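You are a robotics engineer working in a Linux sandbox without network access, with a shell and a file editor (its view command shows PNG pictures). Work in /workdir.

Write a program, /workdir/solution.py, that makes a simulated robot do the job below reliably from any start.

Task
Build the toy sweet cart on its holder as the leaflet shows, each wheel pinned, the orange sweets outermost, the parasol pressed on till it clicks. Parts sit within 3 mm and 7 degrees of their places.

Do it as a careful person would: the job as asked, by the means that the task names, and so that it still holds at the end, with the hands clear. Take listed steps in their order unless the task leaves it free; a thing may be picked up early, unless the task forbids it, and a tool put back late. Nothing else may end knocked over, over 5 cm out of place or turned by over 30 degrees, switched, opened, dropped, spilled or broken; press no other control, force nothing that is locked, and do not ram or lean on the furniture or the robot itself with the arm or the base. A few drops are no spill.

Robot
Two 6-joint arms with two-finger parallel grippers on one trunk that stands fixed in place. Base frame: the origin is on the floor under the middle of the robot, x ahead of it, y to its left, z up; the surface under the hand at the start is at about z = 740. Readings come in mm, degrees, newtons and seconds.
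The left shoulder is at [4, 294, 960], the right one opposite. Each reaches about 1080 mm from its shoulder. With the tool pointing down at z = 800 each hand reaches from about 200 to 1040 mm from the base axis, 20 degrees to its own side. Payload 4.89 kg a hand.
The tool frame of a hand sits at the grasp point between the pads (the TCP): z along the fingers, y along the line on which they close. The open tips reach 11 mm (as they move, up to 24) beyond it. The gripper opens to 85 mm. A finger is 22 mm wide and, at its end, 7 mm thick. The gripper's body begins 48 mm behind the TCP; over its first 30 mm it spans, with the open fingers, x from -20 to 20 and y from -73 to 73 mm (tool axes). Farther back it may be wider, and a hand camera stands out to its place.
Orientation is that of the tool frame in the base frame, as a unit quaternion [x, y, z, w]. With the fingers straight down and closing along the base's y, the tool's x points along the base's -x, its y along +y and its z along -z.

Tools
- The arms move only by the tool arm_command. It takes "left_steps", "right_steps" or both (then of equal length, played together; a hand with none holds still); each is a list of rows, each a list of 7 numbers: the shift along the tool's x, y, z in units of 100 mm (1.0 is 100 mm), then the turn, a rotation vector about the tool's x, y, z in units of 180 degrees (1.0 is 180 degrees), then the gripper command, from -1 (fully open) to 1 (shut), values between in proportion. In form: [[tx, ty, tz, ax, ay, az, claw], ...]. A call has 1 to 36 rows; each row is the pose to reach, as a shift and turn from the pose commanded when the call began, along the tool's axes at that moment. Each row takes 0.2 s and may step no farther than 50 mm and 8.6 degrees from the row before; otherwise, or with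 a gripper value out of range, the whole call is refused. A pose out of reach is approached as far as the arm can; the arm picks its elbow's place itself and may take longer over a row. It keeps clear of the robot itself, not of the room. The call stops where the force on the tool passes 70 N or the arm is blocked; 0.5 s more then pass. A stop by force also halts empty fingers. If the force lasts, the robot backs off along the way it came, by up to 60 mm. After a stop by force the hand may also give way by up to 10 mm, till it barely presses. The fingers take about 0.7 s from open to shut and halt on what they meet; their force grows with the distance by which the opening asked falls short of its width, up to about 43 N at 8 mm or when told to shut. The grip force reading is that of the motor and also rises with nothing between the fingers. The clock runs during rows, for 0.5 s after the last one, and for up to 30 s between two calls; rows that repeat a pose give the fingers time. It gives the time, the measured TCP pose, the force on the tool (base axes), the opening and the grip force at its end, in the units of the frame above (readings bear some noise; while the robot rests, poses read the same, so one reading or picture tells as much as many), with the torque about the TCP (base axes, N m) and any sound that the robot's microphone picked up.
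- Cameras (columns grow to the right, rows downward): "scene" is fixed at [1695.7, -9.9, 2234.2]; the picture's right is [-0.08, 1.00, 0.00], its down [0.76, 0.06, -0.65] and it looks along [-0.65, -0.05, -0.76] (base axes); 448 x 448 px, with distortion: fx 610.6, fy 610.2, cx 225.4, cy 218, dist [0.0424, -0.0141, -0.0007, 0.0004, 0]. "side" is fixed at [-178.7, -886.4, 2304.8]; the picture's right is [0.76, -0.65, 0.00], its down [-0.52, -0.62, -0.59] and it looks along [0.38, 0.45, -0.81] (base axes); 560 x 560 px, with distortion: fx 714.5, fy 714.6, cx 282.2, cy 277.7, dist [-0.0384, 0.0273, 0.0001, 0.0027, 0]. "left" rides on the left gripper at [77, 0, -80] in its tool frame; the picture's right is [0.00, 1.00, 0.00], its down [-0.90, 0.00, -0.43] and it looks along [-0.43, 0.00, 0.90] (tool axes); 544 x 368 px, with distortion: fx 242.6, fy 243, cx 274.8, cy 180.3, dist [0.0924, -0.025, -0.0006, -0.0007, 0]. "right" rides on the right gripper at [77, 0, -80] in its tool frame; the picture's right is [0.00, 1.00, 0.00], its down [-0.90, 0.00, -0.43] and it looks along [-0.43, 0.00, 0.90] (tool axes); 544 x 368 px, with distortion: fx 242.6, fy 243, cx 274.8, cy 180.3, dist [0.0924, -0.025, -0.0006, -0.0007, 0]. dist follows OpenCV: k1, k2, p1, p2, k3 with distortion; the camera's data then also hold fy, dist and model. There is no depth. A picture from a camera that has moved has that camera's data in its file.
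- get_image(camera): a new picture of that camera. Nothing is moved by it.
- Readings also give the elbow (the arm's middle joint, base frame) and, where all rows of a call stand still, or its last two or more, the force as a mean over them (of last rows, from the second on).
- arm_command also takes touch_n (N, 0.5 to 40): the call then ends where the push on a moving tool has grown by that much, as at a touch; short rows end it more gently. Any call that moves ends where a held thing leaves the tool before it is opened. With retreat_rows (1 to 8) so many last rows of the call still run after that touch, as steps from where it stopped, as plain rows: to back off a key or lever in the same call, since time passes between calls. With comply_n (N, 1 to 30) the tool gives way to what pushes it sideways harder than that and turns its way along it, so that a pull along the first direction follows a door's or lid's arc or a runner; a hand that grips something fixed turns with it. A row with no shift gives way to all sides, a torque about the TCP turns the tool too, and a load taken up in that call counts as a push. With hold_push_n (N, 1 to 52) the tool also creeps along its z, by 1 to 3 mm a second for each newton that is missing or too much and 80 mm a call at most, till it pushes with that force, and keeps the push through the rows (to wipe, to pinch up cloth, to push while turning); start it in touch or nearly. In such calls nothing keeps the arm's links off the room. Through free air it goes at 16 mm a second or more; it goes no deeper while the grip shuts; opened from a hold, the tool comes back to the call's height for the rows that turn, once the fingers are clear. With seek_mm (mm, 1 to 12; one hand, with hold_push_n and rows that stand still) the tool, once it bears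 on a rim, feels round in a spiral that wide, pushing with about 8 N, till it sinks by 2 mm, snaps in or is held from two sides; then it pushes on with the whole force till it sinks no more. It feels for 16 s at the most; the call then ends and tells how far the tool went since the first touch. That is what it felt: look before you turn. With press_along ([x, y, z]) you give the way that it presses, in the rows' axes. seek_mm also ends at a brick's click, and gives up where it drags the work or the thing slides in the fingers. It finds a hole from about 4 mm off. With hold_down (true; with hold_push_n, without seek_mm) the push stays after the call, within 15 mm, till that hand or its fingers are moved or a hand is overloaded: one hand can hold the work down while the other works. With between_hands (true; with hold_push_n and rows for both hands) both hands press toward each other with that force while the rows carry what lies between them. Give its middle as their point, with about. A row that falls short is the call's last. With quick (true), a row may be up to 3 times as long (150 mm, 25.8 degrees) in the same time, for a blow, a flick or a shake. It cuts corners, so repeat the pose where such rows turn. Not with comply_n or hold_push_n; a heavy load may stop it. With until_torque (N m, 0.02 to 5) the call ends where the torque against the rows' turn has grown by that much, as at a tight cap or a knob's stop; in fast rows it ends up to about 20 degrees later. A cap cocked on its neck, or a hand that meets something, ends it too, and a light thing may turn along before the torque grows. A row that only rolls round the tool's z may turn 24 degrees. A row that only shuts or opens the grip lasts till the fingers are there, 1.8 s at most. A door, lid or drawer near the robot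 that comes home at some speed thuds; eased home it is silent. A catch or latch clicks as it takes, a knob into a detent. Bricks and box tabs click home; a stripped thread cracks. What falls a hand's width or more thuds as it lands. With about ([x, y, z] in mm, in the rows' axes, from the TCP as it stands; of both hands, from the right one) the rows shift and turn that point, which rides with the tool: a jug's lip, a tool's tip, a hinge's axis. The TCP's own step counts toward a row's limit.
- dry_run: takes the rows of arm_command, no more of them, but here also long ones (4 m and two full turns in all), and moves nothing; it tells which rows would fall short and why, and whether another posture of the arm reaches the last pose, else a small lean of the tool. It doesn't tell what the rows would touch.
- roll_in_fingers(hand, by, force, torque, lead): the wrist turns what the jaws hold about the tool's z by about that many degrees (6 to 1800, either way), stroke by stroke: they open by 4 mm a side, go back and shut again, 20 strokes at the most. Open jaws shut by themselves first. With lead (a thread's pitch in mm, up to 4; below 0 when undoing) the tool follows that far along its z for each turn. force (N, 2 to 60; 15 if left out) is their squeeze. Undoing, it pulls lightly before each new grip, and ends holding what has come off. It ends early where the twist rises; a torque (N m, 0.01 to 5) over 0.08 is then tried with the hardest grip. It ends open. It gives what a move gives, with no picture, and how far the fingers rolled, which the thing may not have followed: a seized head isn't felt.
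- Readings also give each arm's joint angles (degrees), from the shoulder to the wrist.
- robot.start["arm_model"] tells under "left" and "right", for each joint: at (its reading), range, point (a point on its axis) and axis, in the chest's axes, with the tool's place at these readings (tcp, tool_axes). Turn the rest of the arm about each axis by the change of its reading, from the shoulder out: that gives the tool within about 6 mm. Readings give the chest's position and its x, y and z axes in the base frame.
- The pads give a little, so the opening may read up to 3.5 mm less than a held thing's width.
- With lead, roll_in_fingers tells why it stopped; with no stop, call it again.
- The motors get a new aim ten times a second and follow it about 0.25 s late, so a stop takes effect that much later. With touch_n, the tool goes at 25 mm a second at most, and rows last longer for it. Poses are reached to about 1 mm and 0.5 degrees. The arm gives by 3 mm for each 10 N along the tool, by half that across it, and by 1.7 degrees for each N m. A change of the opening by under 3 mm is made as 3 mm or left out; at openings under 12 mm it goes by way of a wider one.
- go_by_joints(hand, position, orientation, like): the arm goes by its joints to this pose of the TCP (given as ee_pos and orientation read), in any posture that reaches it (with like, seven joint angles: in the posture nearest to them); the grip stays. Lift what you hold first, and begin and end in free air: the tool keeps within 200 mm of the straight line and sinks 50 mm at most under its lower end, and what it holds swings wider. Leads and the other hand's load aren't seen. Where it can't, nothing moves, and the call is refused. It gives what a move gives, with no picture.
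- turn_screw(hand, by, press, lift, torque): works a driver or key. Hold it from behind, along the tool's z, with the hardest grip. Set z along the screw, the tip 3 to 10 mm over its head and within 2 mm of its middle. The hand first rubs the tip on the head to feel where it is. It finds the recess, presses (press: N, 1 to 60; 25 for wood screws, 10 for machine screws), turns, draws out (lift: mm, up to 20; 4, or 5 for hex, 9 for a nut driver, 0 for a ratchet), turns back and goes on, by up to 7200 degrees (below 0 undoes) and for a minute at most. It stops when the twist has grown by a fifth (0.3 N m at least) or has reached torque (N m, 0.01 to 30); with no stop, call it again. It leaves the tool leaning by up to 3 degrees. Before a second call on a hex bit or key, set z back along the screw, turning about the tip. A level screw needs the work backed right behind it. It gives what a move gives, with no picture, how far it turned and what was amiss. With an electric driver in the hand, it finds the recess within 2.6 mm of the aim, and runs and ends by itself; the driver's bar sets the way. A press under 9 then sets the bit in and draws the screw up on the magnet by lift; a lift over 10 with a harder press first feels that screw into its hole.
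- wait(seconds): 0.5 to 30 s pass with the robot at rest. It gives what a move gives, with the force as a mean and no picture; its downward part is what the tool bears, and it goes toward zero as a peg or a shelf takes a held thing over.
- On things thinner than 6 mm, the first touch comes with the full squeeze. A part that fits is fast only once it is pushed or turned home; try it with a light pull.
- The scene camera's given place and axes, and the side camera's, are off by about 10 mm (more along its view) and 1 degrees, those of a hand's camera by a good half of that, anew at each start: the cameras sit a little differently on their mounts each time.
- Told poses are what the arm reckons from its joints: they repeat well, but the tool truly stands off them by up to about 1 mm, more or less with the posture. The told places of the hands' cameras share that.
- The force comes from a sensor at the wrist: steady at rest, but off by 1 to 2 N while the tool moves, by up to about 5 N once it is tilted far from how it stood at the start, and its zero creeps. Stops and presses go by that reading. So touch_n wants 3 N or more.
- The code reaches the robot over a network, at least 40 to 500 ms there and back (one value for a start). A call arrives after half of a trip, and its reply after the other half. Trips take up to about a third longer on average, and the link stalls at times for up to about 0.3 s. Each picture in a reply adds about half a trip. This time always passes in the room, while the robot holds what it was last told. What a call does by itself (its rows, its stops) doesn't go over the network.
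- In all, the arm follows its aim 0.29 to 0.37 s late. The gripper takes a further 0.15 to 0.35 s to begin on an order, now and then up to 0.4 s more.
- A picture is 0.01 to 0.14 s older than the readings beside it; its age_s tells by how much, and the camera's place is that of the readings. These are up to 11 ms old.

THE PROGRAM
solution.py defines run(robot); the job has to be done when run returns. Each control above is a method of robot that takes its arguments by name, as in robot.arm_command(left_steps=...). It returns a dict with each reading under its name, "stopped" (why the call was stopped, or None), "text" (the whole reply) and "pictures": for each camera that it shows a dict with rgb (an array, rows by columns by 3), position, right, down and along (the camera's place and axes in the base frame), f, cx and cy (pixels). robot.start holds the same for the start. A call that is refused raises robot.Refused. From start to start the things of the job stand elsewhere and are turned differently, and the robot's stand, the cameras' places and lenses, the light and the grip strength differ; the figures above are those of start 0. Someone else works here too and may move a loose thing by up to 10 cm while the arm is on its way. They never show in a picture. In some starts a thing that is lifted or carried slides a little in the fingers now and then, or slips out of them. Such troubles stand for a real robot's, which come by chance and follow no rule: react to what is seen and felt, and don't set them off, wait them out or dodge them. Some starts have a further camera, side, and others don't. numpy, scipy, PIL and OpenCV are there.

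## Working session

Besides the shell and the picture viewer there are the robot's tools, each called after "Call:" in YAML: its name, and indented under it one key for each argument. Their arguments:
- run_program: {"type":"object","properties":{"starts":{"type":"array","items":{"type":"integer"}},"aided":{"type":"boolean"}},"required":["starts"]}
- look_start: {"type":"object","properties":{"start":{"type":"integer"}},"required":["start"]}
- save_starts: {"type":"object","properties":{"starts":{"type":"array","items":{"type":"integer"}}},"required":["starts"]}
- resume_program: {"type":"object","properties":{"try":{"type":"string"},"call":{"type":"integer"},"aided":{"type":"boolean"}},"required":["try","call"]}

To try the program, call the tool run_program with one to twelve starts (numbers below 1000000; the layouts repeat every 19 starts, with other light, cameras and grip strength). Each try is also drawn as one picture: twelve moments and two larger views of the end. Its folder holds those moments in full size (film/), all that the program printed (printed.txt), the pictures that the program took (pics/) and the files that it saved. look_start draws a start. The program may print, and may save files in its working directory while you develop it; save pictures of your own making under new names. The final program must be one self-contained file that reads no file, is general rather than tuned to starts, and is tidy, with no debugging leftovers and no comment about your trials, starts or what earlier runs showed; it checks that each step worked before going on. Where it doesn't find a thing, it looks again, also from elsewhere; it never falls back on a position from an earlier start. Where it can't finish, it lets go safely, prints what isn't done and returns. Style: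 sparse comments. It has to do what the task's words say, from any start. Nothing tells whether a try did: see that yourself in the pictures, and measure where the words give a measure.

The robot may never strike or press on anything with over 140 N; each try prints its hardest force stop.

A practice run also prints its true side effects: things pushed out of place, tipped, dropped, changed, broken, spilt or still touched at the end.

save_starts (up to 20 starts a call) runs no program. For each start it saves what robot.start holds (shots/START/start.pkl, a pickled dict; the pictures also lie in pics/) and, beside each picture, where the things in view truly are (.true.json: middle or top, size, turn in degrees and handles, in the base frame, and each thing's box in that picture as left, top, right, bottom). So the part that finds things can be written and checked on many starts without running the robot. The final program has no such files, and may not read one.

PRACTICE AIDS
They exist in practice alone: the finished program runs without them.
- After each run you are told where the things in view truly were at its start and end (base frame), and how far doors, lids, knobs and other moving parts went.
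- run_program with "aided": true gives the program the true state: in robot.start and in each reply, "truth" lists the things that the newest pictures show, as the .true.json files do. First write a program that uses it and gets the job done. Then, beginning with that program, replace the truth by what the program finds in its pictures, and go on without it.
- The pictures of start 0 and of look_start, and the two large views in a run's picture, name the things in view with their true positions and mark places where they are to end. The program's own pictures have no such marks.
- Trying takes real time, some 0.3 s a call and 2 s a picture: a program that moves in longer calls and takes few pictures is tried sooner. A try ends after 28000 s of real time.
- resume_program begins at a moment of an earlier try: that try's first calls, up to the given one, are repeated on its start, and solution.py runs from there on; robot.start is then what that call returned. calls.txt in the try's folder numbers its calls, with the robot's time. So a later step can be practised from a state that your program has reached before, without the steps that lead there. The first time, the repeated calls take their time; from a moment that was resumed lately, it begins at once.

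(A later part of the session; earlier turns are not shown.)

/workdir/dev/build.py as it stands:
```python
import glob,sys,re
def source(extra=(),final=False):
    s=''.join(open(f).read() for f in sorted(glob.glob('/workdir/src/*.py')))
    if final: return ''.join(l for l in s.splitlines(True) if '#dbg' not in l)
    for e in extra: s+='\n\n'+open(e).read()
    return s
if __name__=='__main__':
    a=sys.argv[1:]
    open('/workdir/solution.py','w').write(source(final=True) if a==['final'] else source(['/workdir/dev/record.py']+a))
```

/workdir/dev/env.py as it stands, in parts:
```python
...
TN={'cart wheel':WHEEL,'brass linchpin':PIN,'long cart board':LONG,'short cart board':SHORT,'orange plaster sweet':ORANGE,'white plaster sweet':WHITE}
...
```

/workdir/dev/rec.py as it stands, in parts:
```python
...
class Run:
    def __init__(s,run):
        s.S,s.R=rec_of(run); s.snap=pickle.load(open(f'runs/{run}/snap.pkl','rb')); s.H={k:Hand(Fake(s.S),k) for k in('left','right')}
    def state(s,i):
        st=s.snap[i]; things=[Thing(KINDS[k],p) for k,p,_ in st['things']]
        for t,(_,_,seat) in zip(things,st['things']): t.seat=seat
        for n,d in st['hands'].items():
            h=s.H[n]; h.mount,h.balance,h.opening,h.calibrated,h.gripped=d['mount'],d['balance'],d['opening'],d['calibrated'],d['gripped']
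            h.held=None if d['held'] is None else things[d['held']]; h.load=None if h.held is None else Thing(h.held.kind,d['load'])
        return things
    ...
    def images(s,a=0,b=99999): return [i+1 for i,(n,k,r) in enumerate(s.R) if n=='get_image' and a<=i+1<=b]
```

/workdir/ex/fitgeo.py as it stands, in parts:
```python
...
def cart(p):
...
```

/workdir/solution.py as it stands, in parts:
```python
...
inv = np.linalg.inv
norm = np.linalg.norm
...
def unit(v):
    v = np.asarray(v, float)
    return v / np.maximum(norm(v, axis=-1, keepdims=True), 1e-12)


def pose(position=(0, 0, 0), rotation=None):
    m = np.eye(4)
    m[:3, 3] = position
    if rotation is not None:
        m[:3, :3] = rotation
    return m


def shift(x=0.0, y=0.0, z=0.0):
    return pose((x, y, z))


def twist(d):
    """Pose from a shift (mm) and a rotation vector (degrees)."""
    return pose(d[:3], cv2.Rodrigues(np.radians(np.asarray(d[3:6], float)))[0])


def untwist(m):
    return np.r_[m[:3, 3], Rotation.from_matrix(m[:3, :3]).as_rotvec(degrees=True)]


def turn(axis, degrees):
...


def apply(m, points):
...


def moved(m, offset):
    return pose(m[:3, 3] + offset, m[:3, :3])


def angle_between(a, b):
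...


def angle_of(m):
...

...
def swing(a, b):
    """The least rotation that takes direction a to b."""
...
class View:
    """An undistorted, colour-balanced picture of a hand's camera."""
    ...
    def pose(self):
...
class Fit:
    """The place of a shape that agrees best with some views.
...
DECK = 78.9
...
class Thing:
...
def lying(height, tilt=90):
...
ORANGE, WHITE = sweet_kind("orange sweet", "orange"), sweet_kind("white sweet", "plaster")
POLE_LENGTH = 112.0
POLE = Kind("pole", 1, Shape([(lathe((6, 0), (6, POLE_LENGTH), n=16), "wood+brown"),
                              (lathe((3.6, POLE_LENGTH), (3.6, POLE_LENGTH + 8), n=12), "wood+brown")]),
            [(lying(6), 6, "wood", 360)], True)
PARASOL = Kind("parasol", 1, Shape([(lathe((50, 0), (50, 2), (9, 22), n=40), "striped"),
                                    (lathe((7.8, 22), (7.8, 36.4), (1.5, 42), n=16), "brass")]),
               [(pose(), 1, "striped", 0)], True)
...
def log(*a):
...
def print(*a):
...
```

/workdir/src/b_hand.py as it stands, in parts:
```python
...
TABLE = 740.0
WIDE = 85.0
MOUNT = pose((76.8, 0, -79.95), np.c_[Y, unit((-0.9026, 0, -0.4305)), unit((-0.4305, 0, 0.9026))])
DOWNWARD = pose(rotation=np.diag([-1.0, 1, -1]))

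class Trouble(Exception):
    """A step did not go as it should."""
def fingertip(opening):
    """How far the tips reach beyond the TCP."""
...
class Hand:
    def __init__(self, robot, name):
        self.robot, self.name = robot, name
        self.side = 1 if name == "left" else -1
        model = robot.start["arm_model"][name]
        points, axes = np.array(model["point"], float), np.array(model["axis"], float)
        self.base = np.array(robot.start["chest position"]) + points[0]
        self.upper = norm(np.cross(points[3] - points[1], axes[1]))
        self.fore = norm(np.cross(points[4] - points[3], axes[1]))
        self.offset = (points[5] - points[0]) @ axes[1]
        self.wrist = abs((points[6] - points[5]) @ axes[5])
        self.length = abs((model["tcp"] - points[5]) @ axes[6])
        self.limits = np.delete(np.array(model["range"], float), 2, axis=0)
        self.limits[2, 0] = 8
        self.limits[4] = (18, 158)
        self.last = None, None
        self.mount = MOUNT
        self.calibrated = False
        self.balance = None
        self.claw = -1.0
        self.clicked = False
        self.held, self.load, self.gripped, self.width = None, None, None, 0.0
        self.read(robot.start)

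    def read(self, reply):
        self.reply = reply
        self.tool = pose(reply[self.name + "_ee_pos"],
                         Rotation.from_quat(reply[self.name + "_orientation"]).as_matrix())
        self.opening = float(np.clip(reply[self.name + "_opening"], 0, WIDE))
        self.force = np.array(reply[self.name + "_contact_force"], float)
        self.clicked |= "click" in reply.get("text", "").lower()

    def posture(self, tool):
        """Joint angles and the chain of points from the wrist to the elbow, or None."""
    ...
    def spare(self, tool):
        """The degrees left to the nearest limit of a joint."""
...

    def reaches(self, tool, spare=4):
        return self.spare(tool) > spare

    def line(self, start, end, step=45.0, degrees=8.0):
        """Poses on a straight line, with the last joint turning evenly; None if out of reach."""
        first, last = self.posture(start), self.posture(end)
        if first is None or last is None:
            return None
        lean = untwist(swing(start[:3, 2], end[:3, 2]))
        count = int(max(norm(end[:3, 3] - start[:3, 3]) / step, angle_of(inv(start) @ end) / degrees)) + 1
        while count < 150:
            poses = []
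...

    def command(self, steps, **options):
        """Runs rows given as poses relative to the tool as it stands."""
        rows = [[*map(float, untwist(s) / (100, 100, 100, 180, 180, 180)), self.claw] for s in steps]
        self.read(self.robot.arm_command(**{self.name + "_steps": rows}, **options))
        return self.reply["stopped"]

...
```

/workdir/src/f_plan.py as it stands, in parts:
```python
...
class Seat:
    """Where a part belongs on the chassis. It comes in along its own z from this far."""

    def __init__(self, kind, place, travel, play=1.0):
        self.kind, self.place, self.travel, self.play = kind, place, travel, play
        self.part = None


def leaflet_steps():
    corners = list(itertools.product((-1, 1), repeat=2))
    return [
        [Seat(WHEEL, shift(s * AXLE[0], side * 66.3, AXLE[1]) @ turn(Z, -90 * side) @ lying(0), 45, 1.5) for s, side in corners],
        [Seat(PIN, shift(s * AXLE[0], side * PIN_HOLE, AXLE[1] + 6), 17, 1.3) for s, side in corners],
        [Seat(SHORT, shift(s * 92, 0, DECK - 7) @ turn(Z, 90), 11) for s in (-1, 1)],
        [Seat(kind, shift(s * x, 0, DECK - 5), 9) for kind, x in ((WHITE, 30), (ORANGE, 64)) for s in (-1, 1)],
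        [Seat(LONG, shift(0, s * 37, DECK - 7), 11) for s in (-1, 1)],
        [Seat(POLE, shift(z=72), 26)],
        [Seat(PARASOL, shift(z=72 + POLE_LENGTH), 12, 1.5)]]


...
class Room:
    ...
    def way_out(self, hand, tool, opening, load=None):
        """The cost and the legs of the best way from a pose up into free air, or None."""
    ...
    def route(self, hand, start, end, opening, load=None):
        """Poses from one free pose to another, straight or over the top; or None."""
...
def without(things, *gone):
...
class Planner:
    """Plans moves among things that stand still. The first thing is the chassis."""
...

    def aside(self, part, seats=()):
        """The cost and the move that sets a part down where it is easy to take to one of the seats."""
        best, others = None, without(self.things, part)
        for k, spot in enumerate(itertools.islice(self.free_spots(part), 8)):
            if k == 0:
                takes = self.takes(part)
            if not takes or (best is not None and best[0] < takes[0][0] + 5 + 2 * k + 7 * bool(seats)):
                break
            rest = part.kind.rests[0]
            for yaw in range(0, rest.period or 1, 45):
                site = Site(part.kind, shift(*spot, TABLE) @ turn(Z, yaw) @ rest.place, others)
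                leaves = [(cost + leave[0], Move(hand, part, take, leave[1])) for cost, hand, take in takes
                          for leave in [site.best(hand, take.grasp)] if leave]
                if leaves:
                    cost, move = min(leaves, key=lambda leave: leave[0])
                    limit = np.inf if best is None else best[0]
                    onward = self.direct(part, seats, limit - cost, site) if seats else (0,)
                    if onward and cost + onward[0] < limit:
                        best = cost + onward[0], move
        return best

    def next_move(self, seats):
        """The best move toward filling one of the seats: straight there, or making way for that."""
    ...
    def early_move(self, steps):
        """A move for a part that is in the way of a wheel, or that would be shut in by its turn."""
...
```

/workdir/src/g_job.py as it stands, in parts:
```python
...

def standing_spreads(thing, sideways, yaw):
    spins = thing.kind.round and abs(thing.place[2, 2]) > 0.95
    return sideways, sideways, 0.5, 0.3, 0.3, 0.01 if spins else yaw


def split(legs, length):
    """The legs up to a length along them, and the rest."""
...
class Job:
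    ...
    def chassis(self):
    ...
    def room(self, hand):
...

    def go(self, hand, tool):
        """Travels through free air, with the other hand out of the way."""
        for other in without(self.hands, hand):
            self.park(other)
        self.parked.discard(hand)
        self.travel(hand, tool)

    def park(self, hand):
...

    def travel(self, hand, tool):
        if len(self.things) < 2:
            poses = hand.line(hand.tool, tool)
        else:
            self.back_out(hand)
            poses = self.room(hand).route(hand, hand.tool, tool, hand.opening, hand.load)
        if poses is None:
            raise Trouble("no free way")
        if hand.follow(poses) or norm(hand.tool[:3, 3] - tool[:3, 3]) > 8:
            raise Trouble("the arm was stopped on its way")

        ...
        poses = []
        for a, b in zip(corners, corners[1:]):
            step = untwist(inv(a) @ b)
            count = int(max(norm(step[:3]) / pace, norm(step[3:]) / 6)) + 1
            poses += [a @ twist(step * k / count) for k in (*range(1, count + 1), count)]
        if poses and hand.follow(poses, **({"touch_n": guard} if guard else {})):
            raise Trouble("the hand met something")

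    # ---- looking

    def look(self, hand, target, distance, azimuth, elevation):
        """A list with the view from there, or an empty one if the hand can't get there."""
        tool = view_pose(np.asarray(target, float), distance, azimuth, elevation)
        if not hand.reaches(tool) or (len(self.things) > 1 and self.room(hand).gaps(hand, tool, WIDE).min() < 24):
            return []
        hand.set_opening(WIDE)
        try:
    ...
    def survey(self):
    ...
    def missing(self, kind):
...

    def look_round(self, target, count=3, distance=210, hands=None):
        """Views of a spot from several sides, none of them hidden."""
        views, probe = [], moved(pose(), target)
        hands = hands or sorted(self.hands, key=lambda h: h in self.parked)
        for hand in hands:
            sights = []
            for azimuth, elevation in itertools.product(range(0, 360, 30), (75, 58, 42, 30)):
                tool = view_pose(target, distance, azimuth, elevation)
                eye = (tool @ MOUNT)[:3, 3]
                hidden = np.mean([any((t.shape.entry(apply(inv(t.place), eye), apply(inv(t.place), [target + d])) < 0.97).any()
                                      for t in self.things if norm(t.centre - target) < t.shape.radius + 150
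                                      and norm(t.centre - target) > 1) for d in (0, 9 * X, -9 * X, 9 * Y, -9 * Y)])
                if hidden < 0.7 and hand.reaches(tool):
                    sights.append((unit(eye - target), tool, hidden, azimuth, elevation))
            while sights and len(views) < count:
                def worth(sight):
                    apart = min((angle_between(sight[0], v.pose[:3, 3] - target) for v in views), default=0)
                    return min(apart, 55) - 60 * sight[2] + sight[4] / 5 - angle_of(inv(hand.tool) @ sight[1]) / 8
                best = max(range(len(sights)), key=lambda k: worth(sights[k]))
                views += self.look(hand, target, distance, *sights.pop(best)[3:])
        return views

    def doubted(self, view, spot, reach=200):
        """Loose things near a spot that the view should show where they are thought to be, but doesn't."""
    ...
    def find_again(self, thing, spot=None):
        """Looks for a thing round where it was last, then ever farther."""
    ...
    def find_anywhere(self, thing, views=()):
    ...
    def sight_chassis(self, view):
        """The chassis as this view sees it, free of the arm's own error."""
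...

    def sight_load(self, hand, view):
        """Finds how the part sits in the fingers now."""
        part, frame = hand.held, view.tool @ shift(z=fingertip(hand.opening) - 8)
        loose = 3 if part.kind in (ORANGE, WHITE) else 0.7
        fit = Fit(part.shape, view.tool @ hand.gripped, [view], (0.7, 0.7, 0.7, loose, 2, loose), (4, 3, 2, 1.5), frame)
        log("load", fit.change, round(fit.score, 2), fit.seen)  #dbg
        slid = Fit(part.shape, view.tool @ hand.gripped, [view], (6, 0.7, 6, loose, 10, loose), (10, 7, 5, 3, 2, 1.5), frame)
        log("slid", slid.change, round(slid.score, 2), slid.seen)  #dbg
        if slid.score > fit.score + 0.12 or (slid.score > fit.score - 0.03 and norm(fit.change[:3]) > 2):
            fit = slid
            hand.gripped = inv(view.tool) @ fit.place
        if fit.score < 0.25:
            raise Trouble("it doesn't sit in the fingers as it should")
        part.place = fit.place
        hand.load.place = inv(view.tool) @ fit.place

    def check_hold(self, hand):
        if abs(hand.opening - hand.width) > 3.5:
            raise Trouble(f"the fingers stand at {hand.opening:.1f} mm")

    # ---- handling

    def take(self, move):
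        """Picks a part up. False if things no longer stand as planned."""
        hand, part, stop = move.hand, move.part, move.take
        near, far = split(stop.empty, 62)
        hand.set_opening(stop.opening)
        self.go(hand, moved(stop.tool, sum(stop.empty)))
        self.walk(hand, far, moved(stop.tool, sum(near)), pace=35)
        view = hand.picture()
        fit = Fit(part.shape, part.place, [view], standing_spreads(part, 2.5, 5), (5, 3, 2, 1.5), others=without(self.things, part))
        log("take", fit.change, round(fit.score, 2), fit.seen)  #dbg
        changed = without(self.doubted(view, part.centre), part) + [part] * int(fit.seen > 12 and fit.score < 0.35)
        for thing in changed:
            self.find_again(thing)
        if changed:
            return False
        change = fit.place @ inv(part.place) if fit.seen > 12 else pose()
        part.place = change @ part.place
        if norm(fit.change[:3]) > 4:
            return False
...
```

View /workdir/v/a.png

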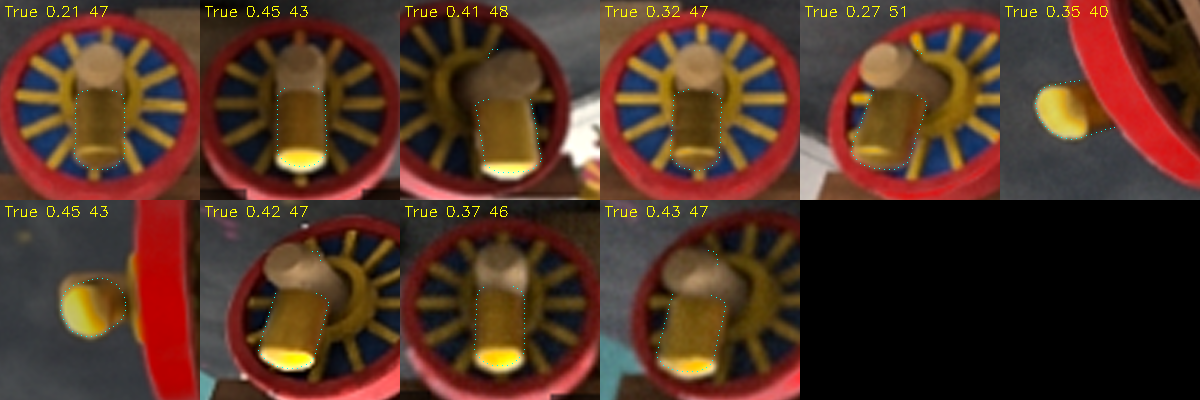

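```bash
cd /workdir; python3 - <<'E'
import re
p='src/b_hand.py'; s=open(p).read()
s=s.replace('''        self.clicked = False
        self.held, self.load, self.gripped, self.width = None, None, None, 0.0
        self.read(robot.start)
''','''        self.clicked = False
        self.barred = []
        self.held, self.load, self.gripped, self.grasp = None, None, None, None
        self.read(robot.start)
        self.aim = self.tool
''')
s=s.replace('''        self.reply = reply
''','')
s=s.replace('''        self.clicked |= "click" in reply.get("text", "").lower()
''','''        self.squeeze = reply[self.name + "_finger_force"]
        self.clicked |= any(sound in reply.get("text", "").partition("heard:")[2] for sound in ("snap", "click"))
''')
s=s.replace('''    def reaches(self, tool, spare=4):
        return self.spare(tool) > spare
''','''    def reaches(self, tool, spare=4):
        if self.spare(tool) <= spare:
            return False
        wrist = self.posture(tool)[1][:4] * (1, self.side, 1)
        if wrist[:, 0].min() < 400:
            plate = norm(np.maximum(wrist[:, ::2] - (160, 800), 0), axis=1)
            shoulders = norm(wrist[:, None] - [(60, 420, 900), (100, -400, 960), (200, -315, 960)], axis=2)
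            if plate.min() < 70 or shoulders.min() < 165:
                return False
        return not any(norm(tool[:3, 3] - p[:3, 3]) < 30 and angle_of(inv(p) @ tool) < 12 for p in self.barred)
''')
i=s.index('    def command(self')
s=s[:i]+'''    def rows(self, poses):
        rows, last = [], np.zeros(3)
        for p in poses:
            step = untwist(inv(self.aim) @ p)
            last = min((step[3:] + k * unit(step[3:]) for k in (0, -360, 360)), key=lambda r: norm(r - last))
            rows.append([*map(float, step[:3] / 100), *map(float, last / 180), self.claw])
        return {self.name + "_steps": rows}

    def rehearse(self, poses):
        """Asks the robot whether its own body is in the way, and bars the last pose if so."""
        if "meet" in self.robot.dry_run(**self.rows(poses[::-(len(poses) // 30 + 1)][::-1]))["text"]:
            self.barred.append(poses[-1])
            raise Trouble("the robot is in its own way")

    def command(self, poses, **options):
        """Runs one row for each pose. True if the call was stopped."""
        reply = self.robot.arm_command(**self.rows(poses), **options)
        self.read(reply)
        stopped, short = bool(reply["stopped"]), "out of reach" in reply["text"]
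        # Rows count from the commanded pose, which the readings scatter about.
        self.aim = poses[-1] @ twist(untwist(inv(poses[-1]) @ self.tool) * 0.35)
        if stopped or norm(self.tool[:3, 3] - poses[-1][:3, 3]) > 6:
            self.aim = self.tool
        if short and norm(self.tool[:3, 3] - poses[-1][:3, 3]) > 2:
            self.barred.append(poses[-1])
            raise Trouble("the arm fell short")
        return stopped

    def follow(self, poses, **options):
        while poses:
            count = next((k for k, p in enumerate(poses) if k == 34 or angle_of(inv(self.aim) @ p) > 160), len(poses))
            if self.command(poses[:count] + poses[-1:] * (count == len(poses)), **options):
                return True
            poses = poses[count:]
        return False

    def move(self, *corners, pace=20.0, **options):
        """Goes straight from corner to corner. True if it was stopped."""
        poses = []
        for a, b in zip((self.aim,) + corners, corners):
            step = untwist(inv(a) @ b)
            count = int(max(norm(step[:3]) / pace, norm(step[3:]) / 6)) + 1
            poses += poses[-1:] + [a @ twist(step * k / count) for k in range(1, count + 1)]
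        return self.follow(poses, **options)

    def set_opening(self, opening):
        self.claw = float(np.clip(1 - 2 * opening / WIDE, -1, 1))

    def grip(self, opening):
        self.set_opening(opening)
        self.command([self.aim] * 2)

    def holds(self):
        return self.held is not None and self.squeeze > 6 and self.opening > self.grasp.width - SQUEEZE + 0.6

    def picture(self):
        view = View(self.robot.get_image(camera=self.name)["pictures"][self.name], self)
        self.tool = view.tool
        return view
'''
s=s.replace('''WIDE = 85.0
''','''WIDE = 85.0
SQUEEZE = 3.5
''')
open(p,'w').write(s)

p='src/f_plan.py'; s=open(p).read()
s=s.replace('''    def __init__(self, kind, place, travel, play=1.0):
        self.kind, self.place, self.travel, self.play = kind, place, travel, play
''','''    def __init__(self, kind, place, depth, play=1.0):
        self.kind, self.place, self.depth, self.play = kind, place, depth, play
        self.travel = depth + 4
''').replace('''It comes in along its own z from this far."""''','''It comes in along its own z, by this depth."""''')
s=s.replace('lying(0), 45, 1.5)','lying(0), 41, 2)').replace('+ 6), 17, 1.3)','+ 6), 13, 1.4)').replace('turn(Z, 90), 11)','turn(Z, 90), 7)')
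s=s.replace('0, DECK - 5), 9)','0, DECK - 7), 7)').replace('DECK - 7), 11)','DECK - 7), 7)').replace('Seat(POLE, shift(z=72), 26)','Seat(POLE, shift(z=DECK - 7), 21)')
s=s.replace('Seat(PARASOL, shift(z=72 + POLE_LENGTH), 12, 1.5)','Seat(PARASOL, shift(z=175.5), 16, 1.5)')
s=s.replace('''    def aside(self, part, seats=()):
''','''    def aside(self, part, seats=(), takes=None):
''').replace('''            if k == 0:
                takes = self.takes(part)
''','''            takes = self.takes(part) if takes is None else takes
''')
open(p,'w').write(s)

p='src/g_job.py'; s=open(p).read()
s=s.replace('''    def go(self, hand, tool):
        """Travels through free air, with the other hand out of the way."""
        for other in without(self.hands, hand):
            self.park(other)
        self.parked.discard(hand)
        self.travel(hand, tool)
''','''    def go(self, hand, tool, onward=()):
        """Travels through free air, with the other hand out of the way."""
        for other in without(self.hands, hand):
            self.park(other)
        self.parked.discard(hand)
        self.travel(hand, tool, onward)
''')
a=s.index('    def travel(self'); b=s.index('    # ---- looking')
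s=s[:a]+'''    def travel(self, hand, tool, onward=()):
        if len(self.things) < 2:
            poses = hand.line(hand.aim, tool)
        else:
            self.back_out(hand)
            poses = self.room(hand).route(hand, hand.aim, tool, hand.opening, hand.load)
        if poses is None:
            hand.barred += onward
            raise Trouble("no free way")
        if onward:
            hand.rehearse(poses + list(onward))
        if hand.follow(poses):
            raise Trouble("the arm was stopped on its way")

    def back_out(self, hand):
        if hand.tool[2, 3] < TABLE + 140:
            way = self.room(hand).way_out(hand, hand.aim, hand.opening, hand.load)
            self.walk(hand, way[1] if way else [-30 * hand.tool[:3, 2], 60 * Z], guard=None if way else 15)

    def walk(self, hand, legs, end=None, guard=None, pace=20.0):
        """Straight legs; given an end pose, the legs that lead up from it, walked backward."""
        if end is None:
            corners = [moved(hand.aim, offset) for offset in np.cumsum(legs, axis=0)]
        else:
            corners = [moved(end, sum(legs[:k], np.zeros(3))) for k in range(len(legs))][::-1]
        if hand.move(*corners, pace=pace, **({"touch_n": guard} if guard else {})):
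            raise Trouble("the hand was stopped")

'''+s[b:]
a=s.index('    def sight_load(self')
s=s[:a]+'''    def sight_load(self, hand, view):
        """Finds how the part sits in the fingers now. Along the line of sight that can't be seen."""
        part, place = hand.held, view.tool @ hand.gripped
        pads = (view.tool @ shift(z=fingertip(hand.opening) - 8))[:3, 3]
        ray = unit(pads - view.pose[:3, 3])
        frame = pose(pads, np.c_[np.cross(view.tool[:3, 1], ray), view.tool[:3, 1], ray])
        loose = 2 if part.kind in (ORANGE, WHITE) else 0.6
        fit = Fit(part.shape, place, [view], (0.6, 0.6, 0.15, loose, 0.7, loose), (3, 2, 1.5), frame)
        log("load", fit.change, round(fit.score, 2), fit.seen)  #dbg
        slid = Fit(part.shape, place, [view], (6, 0.7, 0.15, loose, 6, loose), (12, 8, 5, 3, 2, 1.5), frame)
        log("slid", slid.change, round(slid.score, 2), slid.seen)  #dbg
        if slid.score > max(fit.score + 0.15, 0.45) and max(abs(slid.change[0]) / 2, abs(slid.change[4]) / 4) > 1:
            fit = slid
            hand.gripped = inv(view.tool) @ fit.place
            print("SLID", part.kind.name, fit.change)  #dbg
        part.place = fit.place
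        hand.load.place = inv(view.tool) @ fit.place

    def check_hold(self, hand):
        if not hand.holds():
            raise Trouble("it isn't in the fingers")

    def in_seat(self, part, view):
        """How well a view agrees with the part sitting in its seat."""
        place = self.sight_chassis(view) @ inv(self.chassis.place) @ part.place
        fit = Fit(part.shape, place, [view], (0.6, 0.6, 0.8, 1.5, 1.5, 0.3), (2, 1.5), place, without(self.things, part))
        log("seated", part.kind.name, fit.change, round(fit.score, 2), fit.seen)  #dbg
        return fit.score if fit.seen > 14 else 0

    def confirm(self, part, views):
        """Makes sure that a part is in its seat; if it isn't, finds where it is."""
        if any(self.in_seat(part, view) > 0.42 for view in views):
            return
        views = self.look_round(part.centre, 3, 190, subject=part)
        if any(self.in_seat(part, view) > 0.36 for view in views):
            return
        fit = Fit(part.shape, part.place, views, (4, 4, 8, 8, 8, 4), (9, 6, 4, 3, 2, 1.5), part.place, without(self.things, part))
        log("astray", fit.change, round(fit.score, 2), fit.seen)  #dbg
        if fit.score > 0.4 and norm(fit.change[:3]) < 2.2 and norm(fit.change[3:5]) < 5:
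            return
        print(f"The {part.kind.name} isn't in its seat.")
        part.seat.part = None
        if fit.score > 0.4:
            part.place = fit.place
        else:
            part.seat = None
            self.find_again(part)

    # ---- handling

    def take(self, move):
        """Picks a part up. False if things no longer stand as planned."""
        hand, part, stop = move.hand, move.part, move.take
        near, far = split(stop.empty, 62)
        hand.set_opening(stop.opening)
        self.go(hand, moved(stop.tool, sum(stop.empty)), [stop.tool])
        top = moved(move.leave.tool, move.leave.rise + sum(move.leave.loaded))
        hand.rehearse((hand.line(hand.aim, top) or [top]) + [move.leave.tool])
        self.walk(hand, far, moved(stop.tool, sum(near)), pace=35)
        view = hand.picture()
        fit = Fit(part.shape, part.place, [view], standing_spreads(part, 2.5, 5), (5, 3, 2, 1.5), others=without(self.things, part))
        log("take", fit.change, round(fit.score, 2), fit.seen)  #dbg
        changed = without(self.doubted(view, part.centre), part) + [part] * int(fit.seen > 12 and fit.score < 0.3)
        for thing in changed:
            self.find_again(thing)
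        if changed:
            return False
        change = fit.place @ inv(part.place) if fit.seen > 12 else pose()
        part.place = change @ part.place
        if norm(fit.change[:3]) > 4:
            return False
        tool = change @ stop.tool
        self.walk(hand, near, tool, guard=7, pace=10)
        hand.grip(stop.grasp.width - SQUEEZE)
        error = inv(hand.tool) @ tool
        hand.held, hand.grasp = part, stop.grasp
        hand.gripped = shift(error[0, 3], 0, error[2, 3]) @ stop.grasp.load
        hand.load = Thing(part.kind, hand.gripped)
        log("grip", hand.opening, hand.squeeze, untwist(error), hand.force)  #dbg
        self.check_hold(hand)
        part.seat = None
        self.walk(hand, [stop.rise] + stop.loaded)
        self.check_hold(hand)
        return True

    def bring(self, hand, stop, short):
        """Carries the load to where its way in begins, or this much short of that."""
        near, far = split(stop.loaded, short)
        self.go(hand, moved(stop.tool, stop.rise + sum(stop.loaded)))
        self.check_hold(hand)
        self.walk(hand, far, moved(stop.tool, stop.rise + sum(near, np.zeros(3))), pace=30)
        self.check_hold(hand)
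        self.sight_load(hand, hand.picture())
        return near

    def let_go(self, hand, stop):
        hand.grip(max(stop.opening, stop.grasp.width + 8))
        hand.held.place = stop.place
        hand.held, hand.load = None, None
        self.walk(hand, split(stop.empty, 62)[0], pace=15)

    def set_down(self, hand, stop):
        part = hand.held
        near = self.bring(hand, stop, 30)
        tool = stop.place @ inv(hand.load.place)
        if angle_of(inv(tool) @ stop.tool) > 8 or not stop.grasp.true:
            tool = stop.tool
        if not hand.move(moved(tool, split(near, 12)[0][0] if False else 6 * Z), touch_n=5):
            hand.move(moved(tool, -2 * Z), pace=1.5, touch_n=3)
        self.let_go(hand, stop)
        part.asides += 1
        fit = Fit(part.shape, part.place, [hand.picture()], standing_spreads(part, 6, 15), (8, 5, 3, 2, 1.5),
                  others=without(self.things, part))
        log("down", fit.change, round(fit.score, 2), fit.seen)  #dbg
        if fit.score > 0.45:
            part.place = fit.place
        else:
            self.find_again(part)

    def line_up(self, hand, seat, spin):
        """Steers the load over its seat by sight. Returns the tool pose that has it home."""
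        for _ in range(3):
            view = hand.picture()
            self.sight_load(hand, view)
            goal, place = self.sight_chassis(view) @ seat.place @ spin, hand.held.place
            if seat.kind.round:
                goal = pose(goal[:3, 3], (swing(place[:3, 2], goal[:3, 2]) @ place)[:3, :3])
            home = goal @ inv(hand.load.place)
            error = untwist(inv(place) @ goal @ shift(z=seat.travel))
            log("line", error)  #dbg
            if norm(error[:3]) < 2.5 and norm(error[3:]) < 2:
                break
            hand.move(moved(home, goal[:3, 2] * seat.travel), pace=5, touch_n=5)
        return home

    def insert(self, hand, seat, home):
        """Feels for the way in, mostly along the line of sight, and pushes the part home."""
        up, free = (self.chassis.place @ seat.place)[:3, 2], hand.force
        across = unit(np.cross(up, hand.held.centre - (hand.tool @ MOUNT)[:3, 3]))
        offset = np.zeros(3)

        def left():
            return (hand.tool[:3, 3] - home[:3, 3]) @ up

        for a, b in POKES:
            above = [moved(home, offset + up * (seat.travel - 1))] * bool(a or b)
            offset = seat.play * (a * np.cross(across, up) + b * across)
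            above += [moved(home, offset + up * (seat.travel - 1))] * 2
            if hand.move(*above, pace=5, touch_n=12) and a == b == 0:
                continue
            stopped = hand.move(moved(home, offset - up * 3), pace=2.5, touch_n=5)
            log("poke", a, b, stopped, round(left(), 2), hand.force - free, untwist(inv(home) @ hand.tool))  #dbg
            self.check_hold(hand)
            if left() < seat.depth - 3.5:
                break
        for force in (8, 12, 12) if left() < seat.depth - 3.5 else ():
            if left() > 2:
                side = hand.force - free
                offset += 0.15 * (side - up * (side @ up))
                stopped = hand.move(moved(home, offset + up * (left() + 1)), moved(home, offset - up * 4), pace=2.5, touch_n=force)
                log("push", force, stopped, round(left(), 2), hand.force - free, untwist(inv(home) @ hand.tool))  #dbg
        if left() > 3.2 and seat.kind is not PARASOL:
            hand.move(moved(home, offset + up * (seat.travel + 4)), pace=5)
            raise Trouble("it doesn't go in")

    def press_on(self, hand, home):
        for force in (20, 30, 40):
            if not hand.clicked:
                hand.move(moved(home, -15 * Z), pace=2, touch_n=force)
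                log("press", hand.clicked, hand.force, untwist(inv(home) @ hand.tool))  #dbg
        if not hand.clicked:
            hand.move(moved(home, 30 * Z), pace=5)
            raise Trouble("it didn't click")

    def mount(self, hand, stop, seat):
        part = hand.held
        near = self.bring(hand, stop, 15)
        self.walk(hand, near, moved(stop.place @ inv(hand.load.place), stop.rise), guard=6, pace=5)
        home = self.line_up(hand, seat, inv(self.chassis.place @ seat.place) @ stop.place)
        hand.clicked = False
        self.insert(hand, seat, home)
        if seat.kind is PARASOL:
            self.press_on(hand, home)
        part.seat, seat.part = seat, part
        self.let_go(hand, stop)
        self.confirm(part, [hand.picture()])

    def recover(self, move):
        """Sets down what is still held, and looks where the part is now."""
        hand, part = move.hand, move.part
        if hand.holds():
            self.back_out(hand)
            found = Planner(self.hands, self.things).aside(part, takes=[(0, hand, move.take)])
            self.set_down(hand, found[1].leave if found else move.take)
        elif hand.held is not None:
            part.place = hand.tool @ hand.load.place
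            hand.held, hand.load = None, None
            hand.grip(move.take.opening)
            self.find_again(part)

    def carry_out(self, move):
        log("MOVE", move.part.kind.name, move.hand.name, "seat" if move.seat else "aside",  #dbg
            (move.part.centre - self.chassis.place[:3, 3]).round(), move.leave.place[:3, 3] - self.chassis.place[:3, 3],  #dbg
            round(angle_between(move.take.tool[:3, 2], -Z)), round(angle_between(move.leave.tool[:3, 2], -Z)))  #dbg
        try:
            if self.take(move):
                if move.seat:
                    self.mount(move.hand, move.leave, move.seat)
                else:
                    self.set_down(move.hand, move.leave)
                return
        except Trouble as trouble:
            print(f"The {move.part.kind.name}: {trouble}.")
            move.part.failures.append((move.hand, move.take.grasp))
            self.recover(move)
        self.troubles += 1
        if self.troubles > 20:
            raise Trouble("too many things went wrong")

    def review(self):
        """Looks the cart over from several sides."""
        views = self.look_round(self.chassis.place[:3, 3] + 90 * Z, 4, 270, subject=self.chassis)
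        for seat in sum(self.steps, []):
            if seat.part is not None:
                self.confirm(seat.part, views)

    def open_seats(self):
        """The empty seats of the first step that isn't done."""
        return next(filter(None, ([seat for seat in seats if seat.part is None] for seats in self.steps)), [])

    def build(self):
        self.survey()
        while move := Planner(self.hands, self.things).early_move(self.steps):
            self.carry_out(move)
        while seats := self.open_seats():
            for kind in {seat.kind for seat in seats}:
                if self.missing(kind):
                    self.find_anywhere(Thing(kind, pose()))
            move = Planner(self.hands, self.things).next_move(seats)
            if move is None:
                raise Trouble(f"no way to fit a {seats[0].kind.name}")
            self.carry_out(move)
            if not self.open_seats():
                self.review()


def run(robot):
    job = Job(robot)
    try:
        job.build()
    except Trouble as trouble:
        print(f"Stopped: {trouble}")
    for hand in job.hands:
        job.park(hand)
    for seat in sum(job.steps, []):
        if seat.part is None:
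            print(f"Not done: the {seat.kind.name} at {seat.place[:2, 3].round()} on the cart.")
'''
s=s.replace("moved(tool, split(near, 12)[0][0] if False else 6 * Z), touch_n=5)","*(moved(tool, sum(near[:k], 6 * Z)) for k in reversed(range(len(near)))), touch_n=5)")
s=s.replace('''

def standing_spreads''','''POKES = ((0, 0), (1, 0), (-1, 0), (2, 0), (-2, 0), (0, 1), (0, -1), (3, 0), (-3, 0), (1, 1), (-1, -1), (1, -1), (-1, 1))


def standing_spreads''',1)
s=s.replace('''    def look_round(self, target, count=3, distance=210, hands=None):
        """Views of a spot from several sides, none of them hidden."""
        views, probe = [], moved(pose(), target)
        hands = hands or sorted(self.hands, key=lambda h: h in self.parked)
        for hand in hands:
''','''    def look_round(self, target, count=3, distance=210, subject=None):
        """Views of a spot from several sides, none of them hidden by other things than the subject."""
        views = []
        near = [t for t in without(self.things, subject) if norm(t.centre - target) < t.shape.radius + 150
                and not (subject is self.chassis and t.seat)]
        for hand in sorted(self.hands, key=lambda h: h in self.parked):
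''').replace('''                                      for t in self.things if norm(t.centre - target) < t.shape.radius + 150
                                      and norm(t.centre - target) > 1) for d in''','''                                      for t in near) for d in''')
open(p,'w').write(s)
E
cat >> dev/rec.py <<'E'
def held_errors(run,thr=2.5):
    r=Run(run)
    for i in r.images():
        n,k,rep=r.R[i-1]; th=r.state(i); h=r.H[k['camera']]
        if h.held is None or 'truth' not in rep: continue
        v,th=r.view(i); P=v.tool@h.gripped; c=apply(P,h.held.shape.middle)
        c_=[(norm(np.array(t['centre'])-c),np.array(t['centre']),t) for t in rep['truth'] if TN.get(t['name']) is h.held.kind and 'centre' in t]
        if not c_: continue
        d,tc,t=min(c_,key=lambda x:x[0])
        if d>thr: print(run,i,h.held.kind.name,'true-belief base',tc-c,'tool',v.tool[:3,:3].T@(tc-c),'yaw',t.get('yaw'))
E
python3 dev/build.py; python3 -c "import ast;ast.parse(open('solution.py').read())"; sed -n '/def look_round/,/return views/p' src/g_job.py
```

```text
    def look_round(self, target, count=3, distance=210, subject=None):
        """Views of a spot from several sides, none of them hidden by other things than the subject."""
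        views = []
        near = [t for t in without(self.things, subject) if norm(t.centre - target) < t.shape.radius + 150
                and not (subject is self.chassis and t.seat)]
        for hand in sorted(self.hands, key=lambda h: h in self.parked):
            sights = []
            for azimuth, elevation in itertools.product(range(0, 360, 30), (75, 58, 42, 30)):
                tool = view_pose(target, distance, azimuth, elevation)
                eye = (tool @ MOUNT)[:3, 3]
                hidden = np.mean([any((t.shape.entry(apply(inv(t.place), eye), apply(inv(t.place), [target + d])) < 0.97).any()
                                      for t in near) for d in (0, 9 * X, -9 * X, 9 * Y, -9 * Y)])
                if hidden < 0.7 and hand.reaches(tool):
                    sights.append((unit(eye - target), tool, hidden, azimuth, elevation))
            while sights and len(views) < count:
                def worth(sight):
                    apart = min((angle_between(sight[0], v.pose[:3, 3] - target) for v in views), default=0)
                    return min(apart, 55) - 60 * sight[2] + sight[4] / 5 - angle_of(inv(hand.tool) @ sight[1]) / 8
                best = max(range(len(sights)), key=lambda k: worth(sights[k]))
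                views += self.look(hand, target, distance, *sights.pop(best)[3:])
        return views
```

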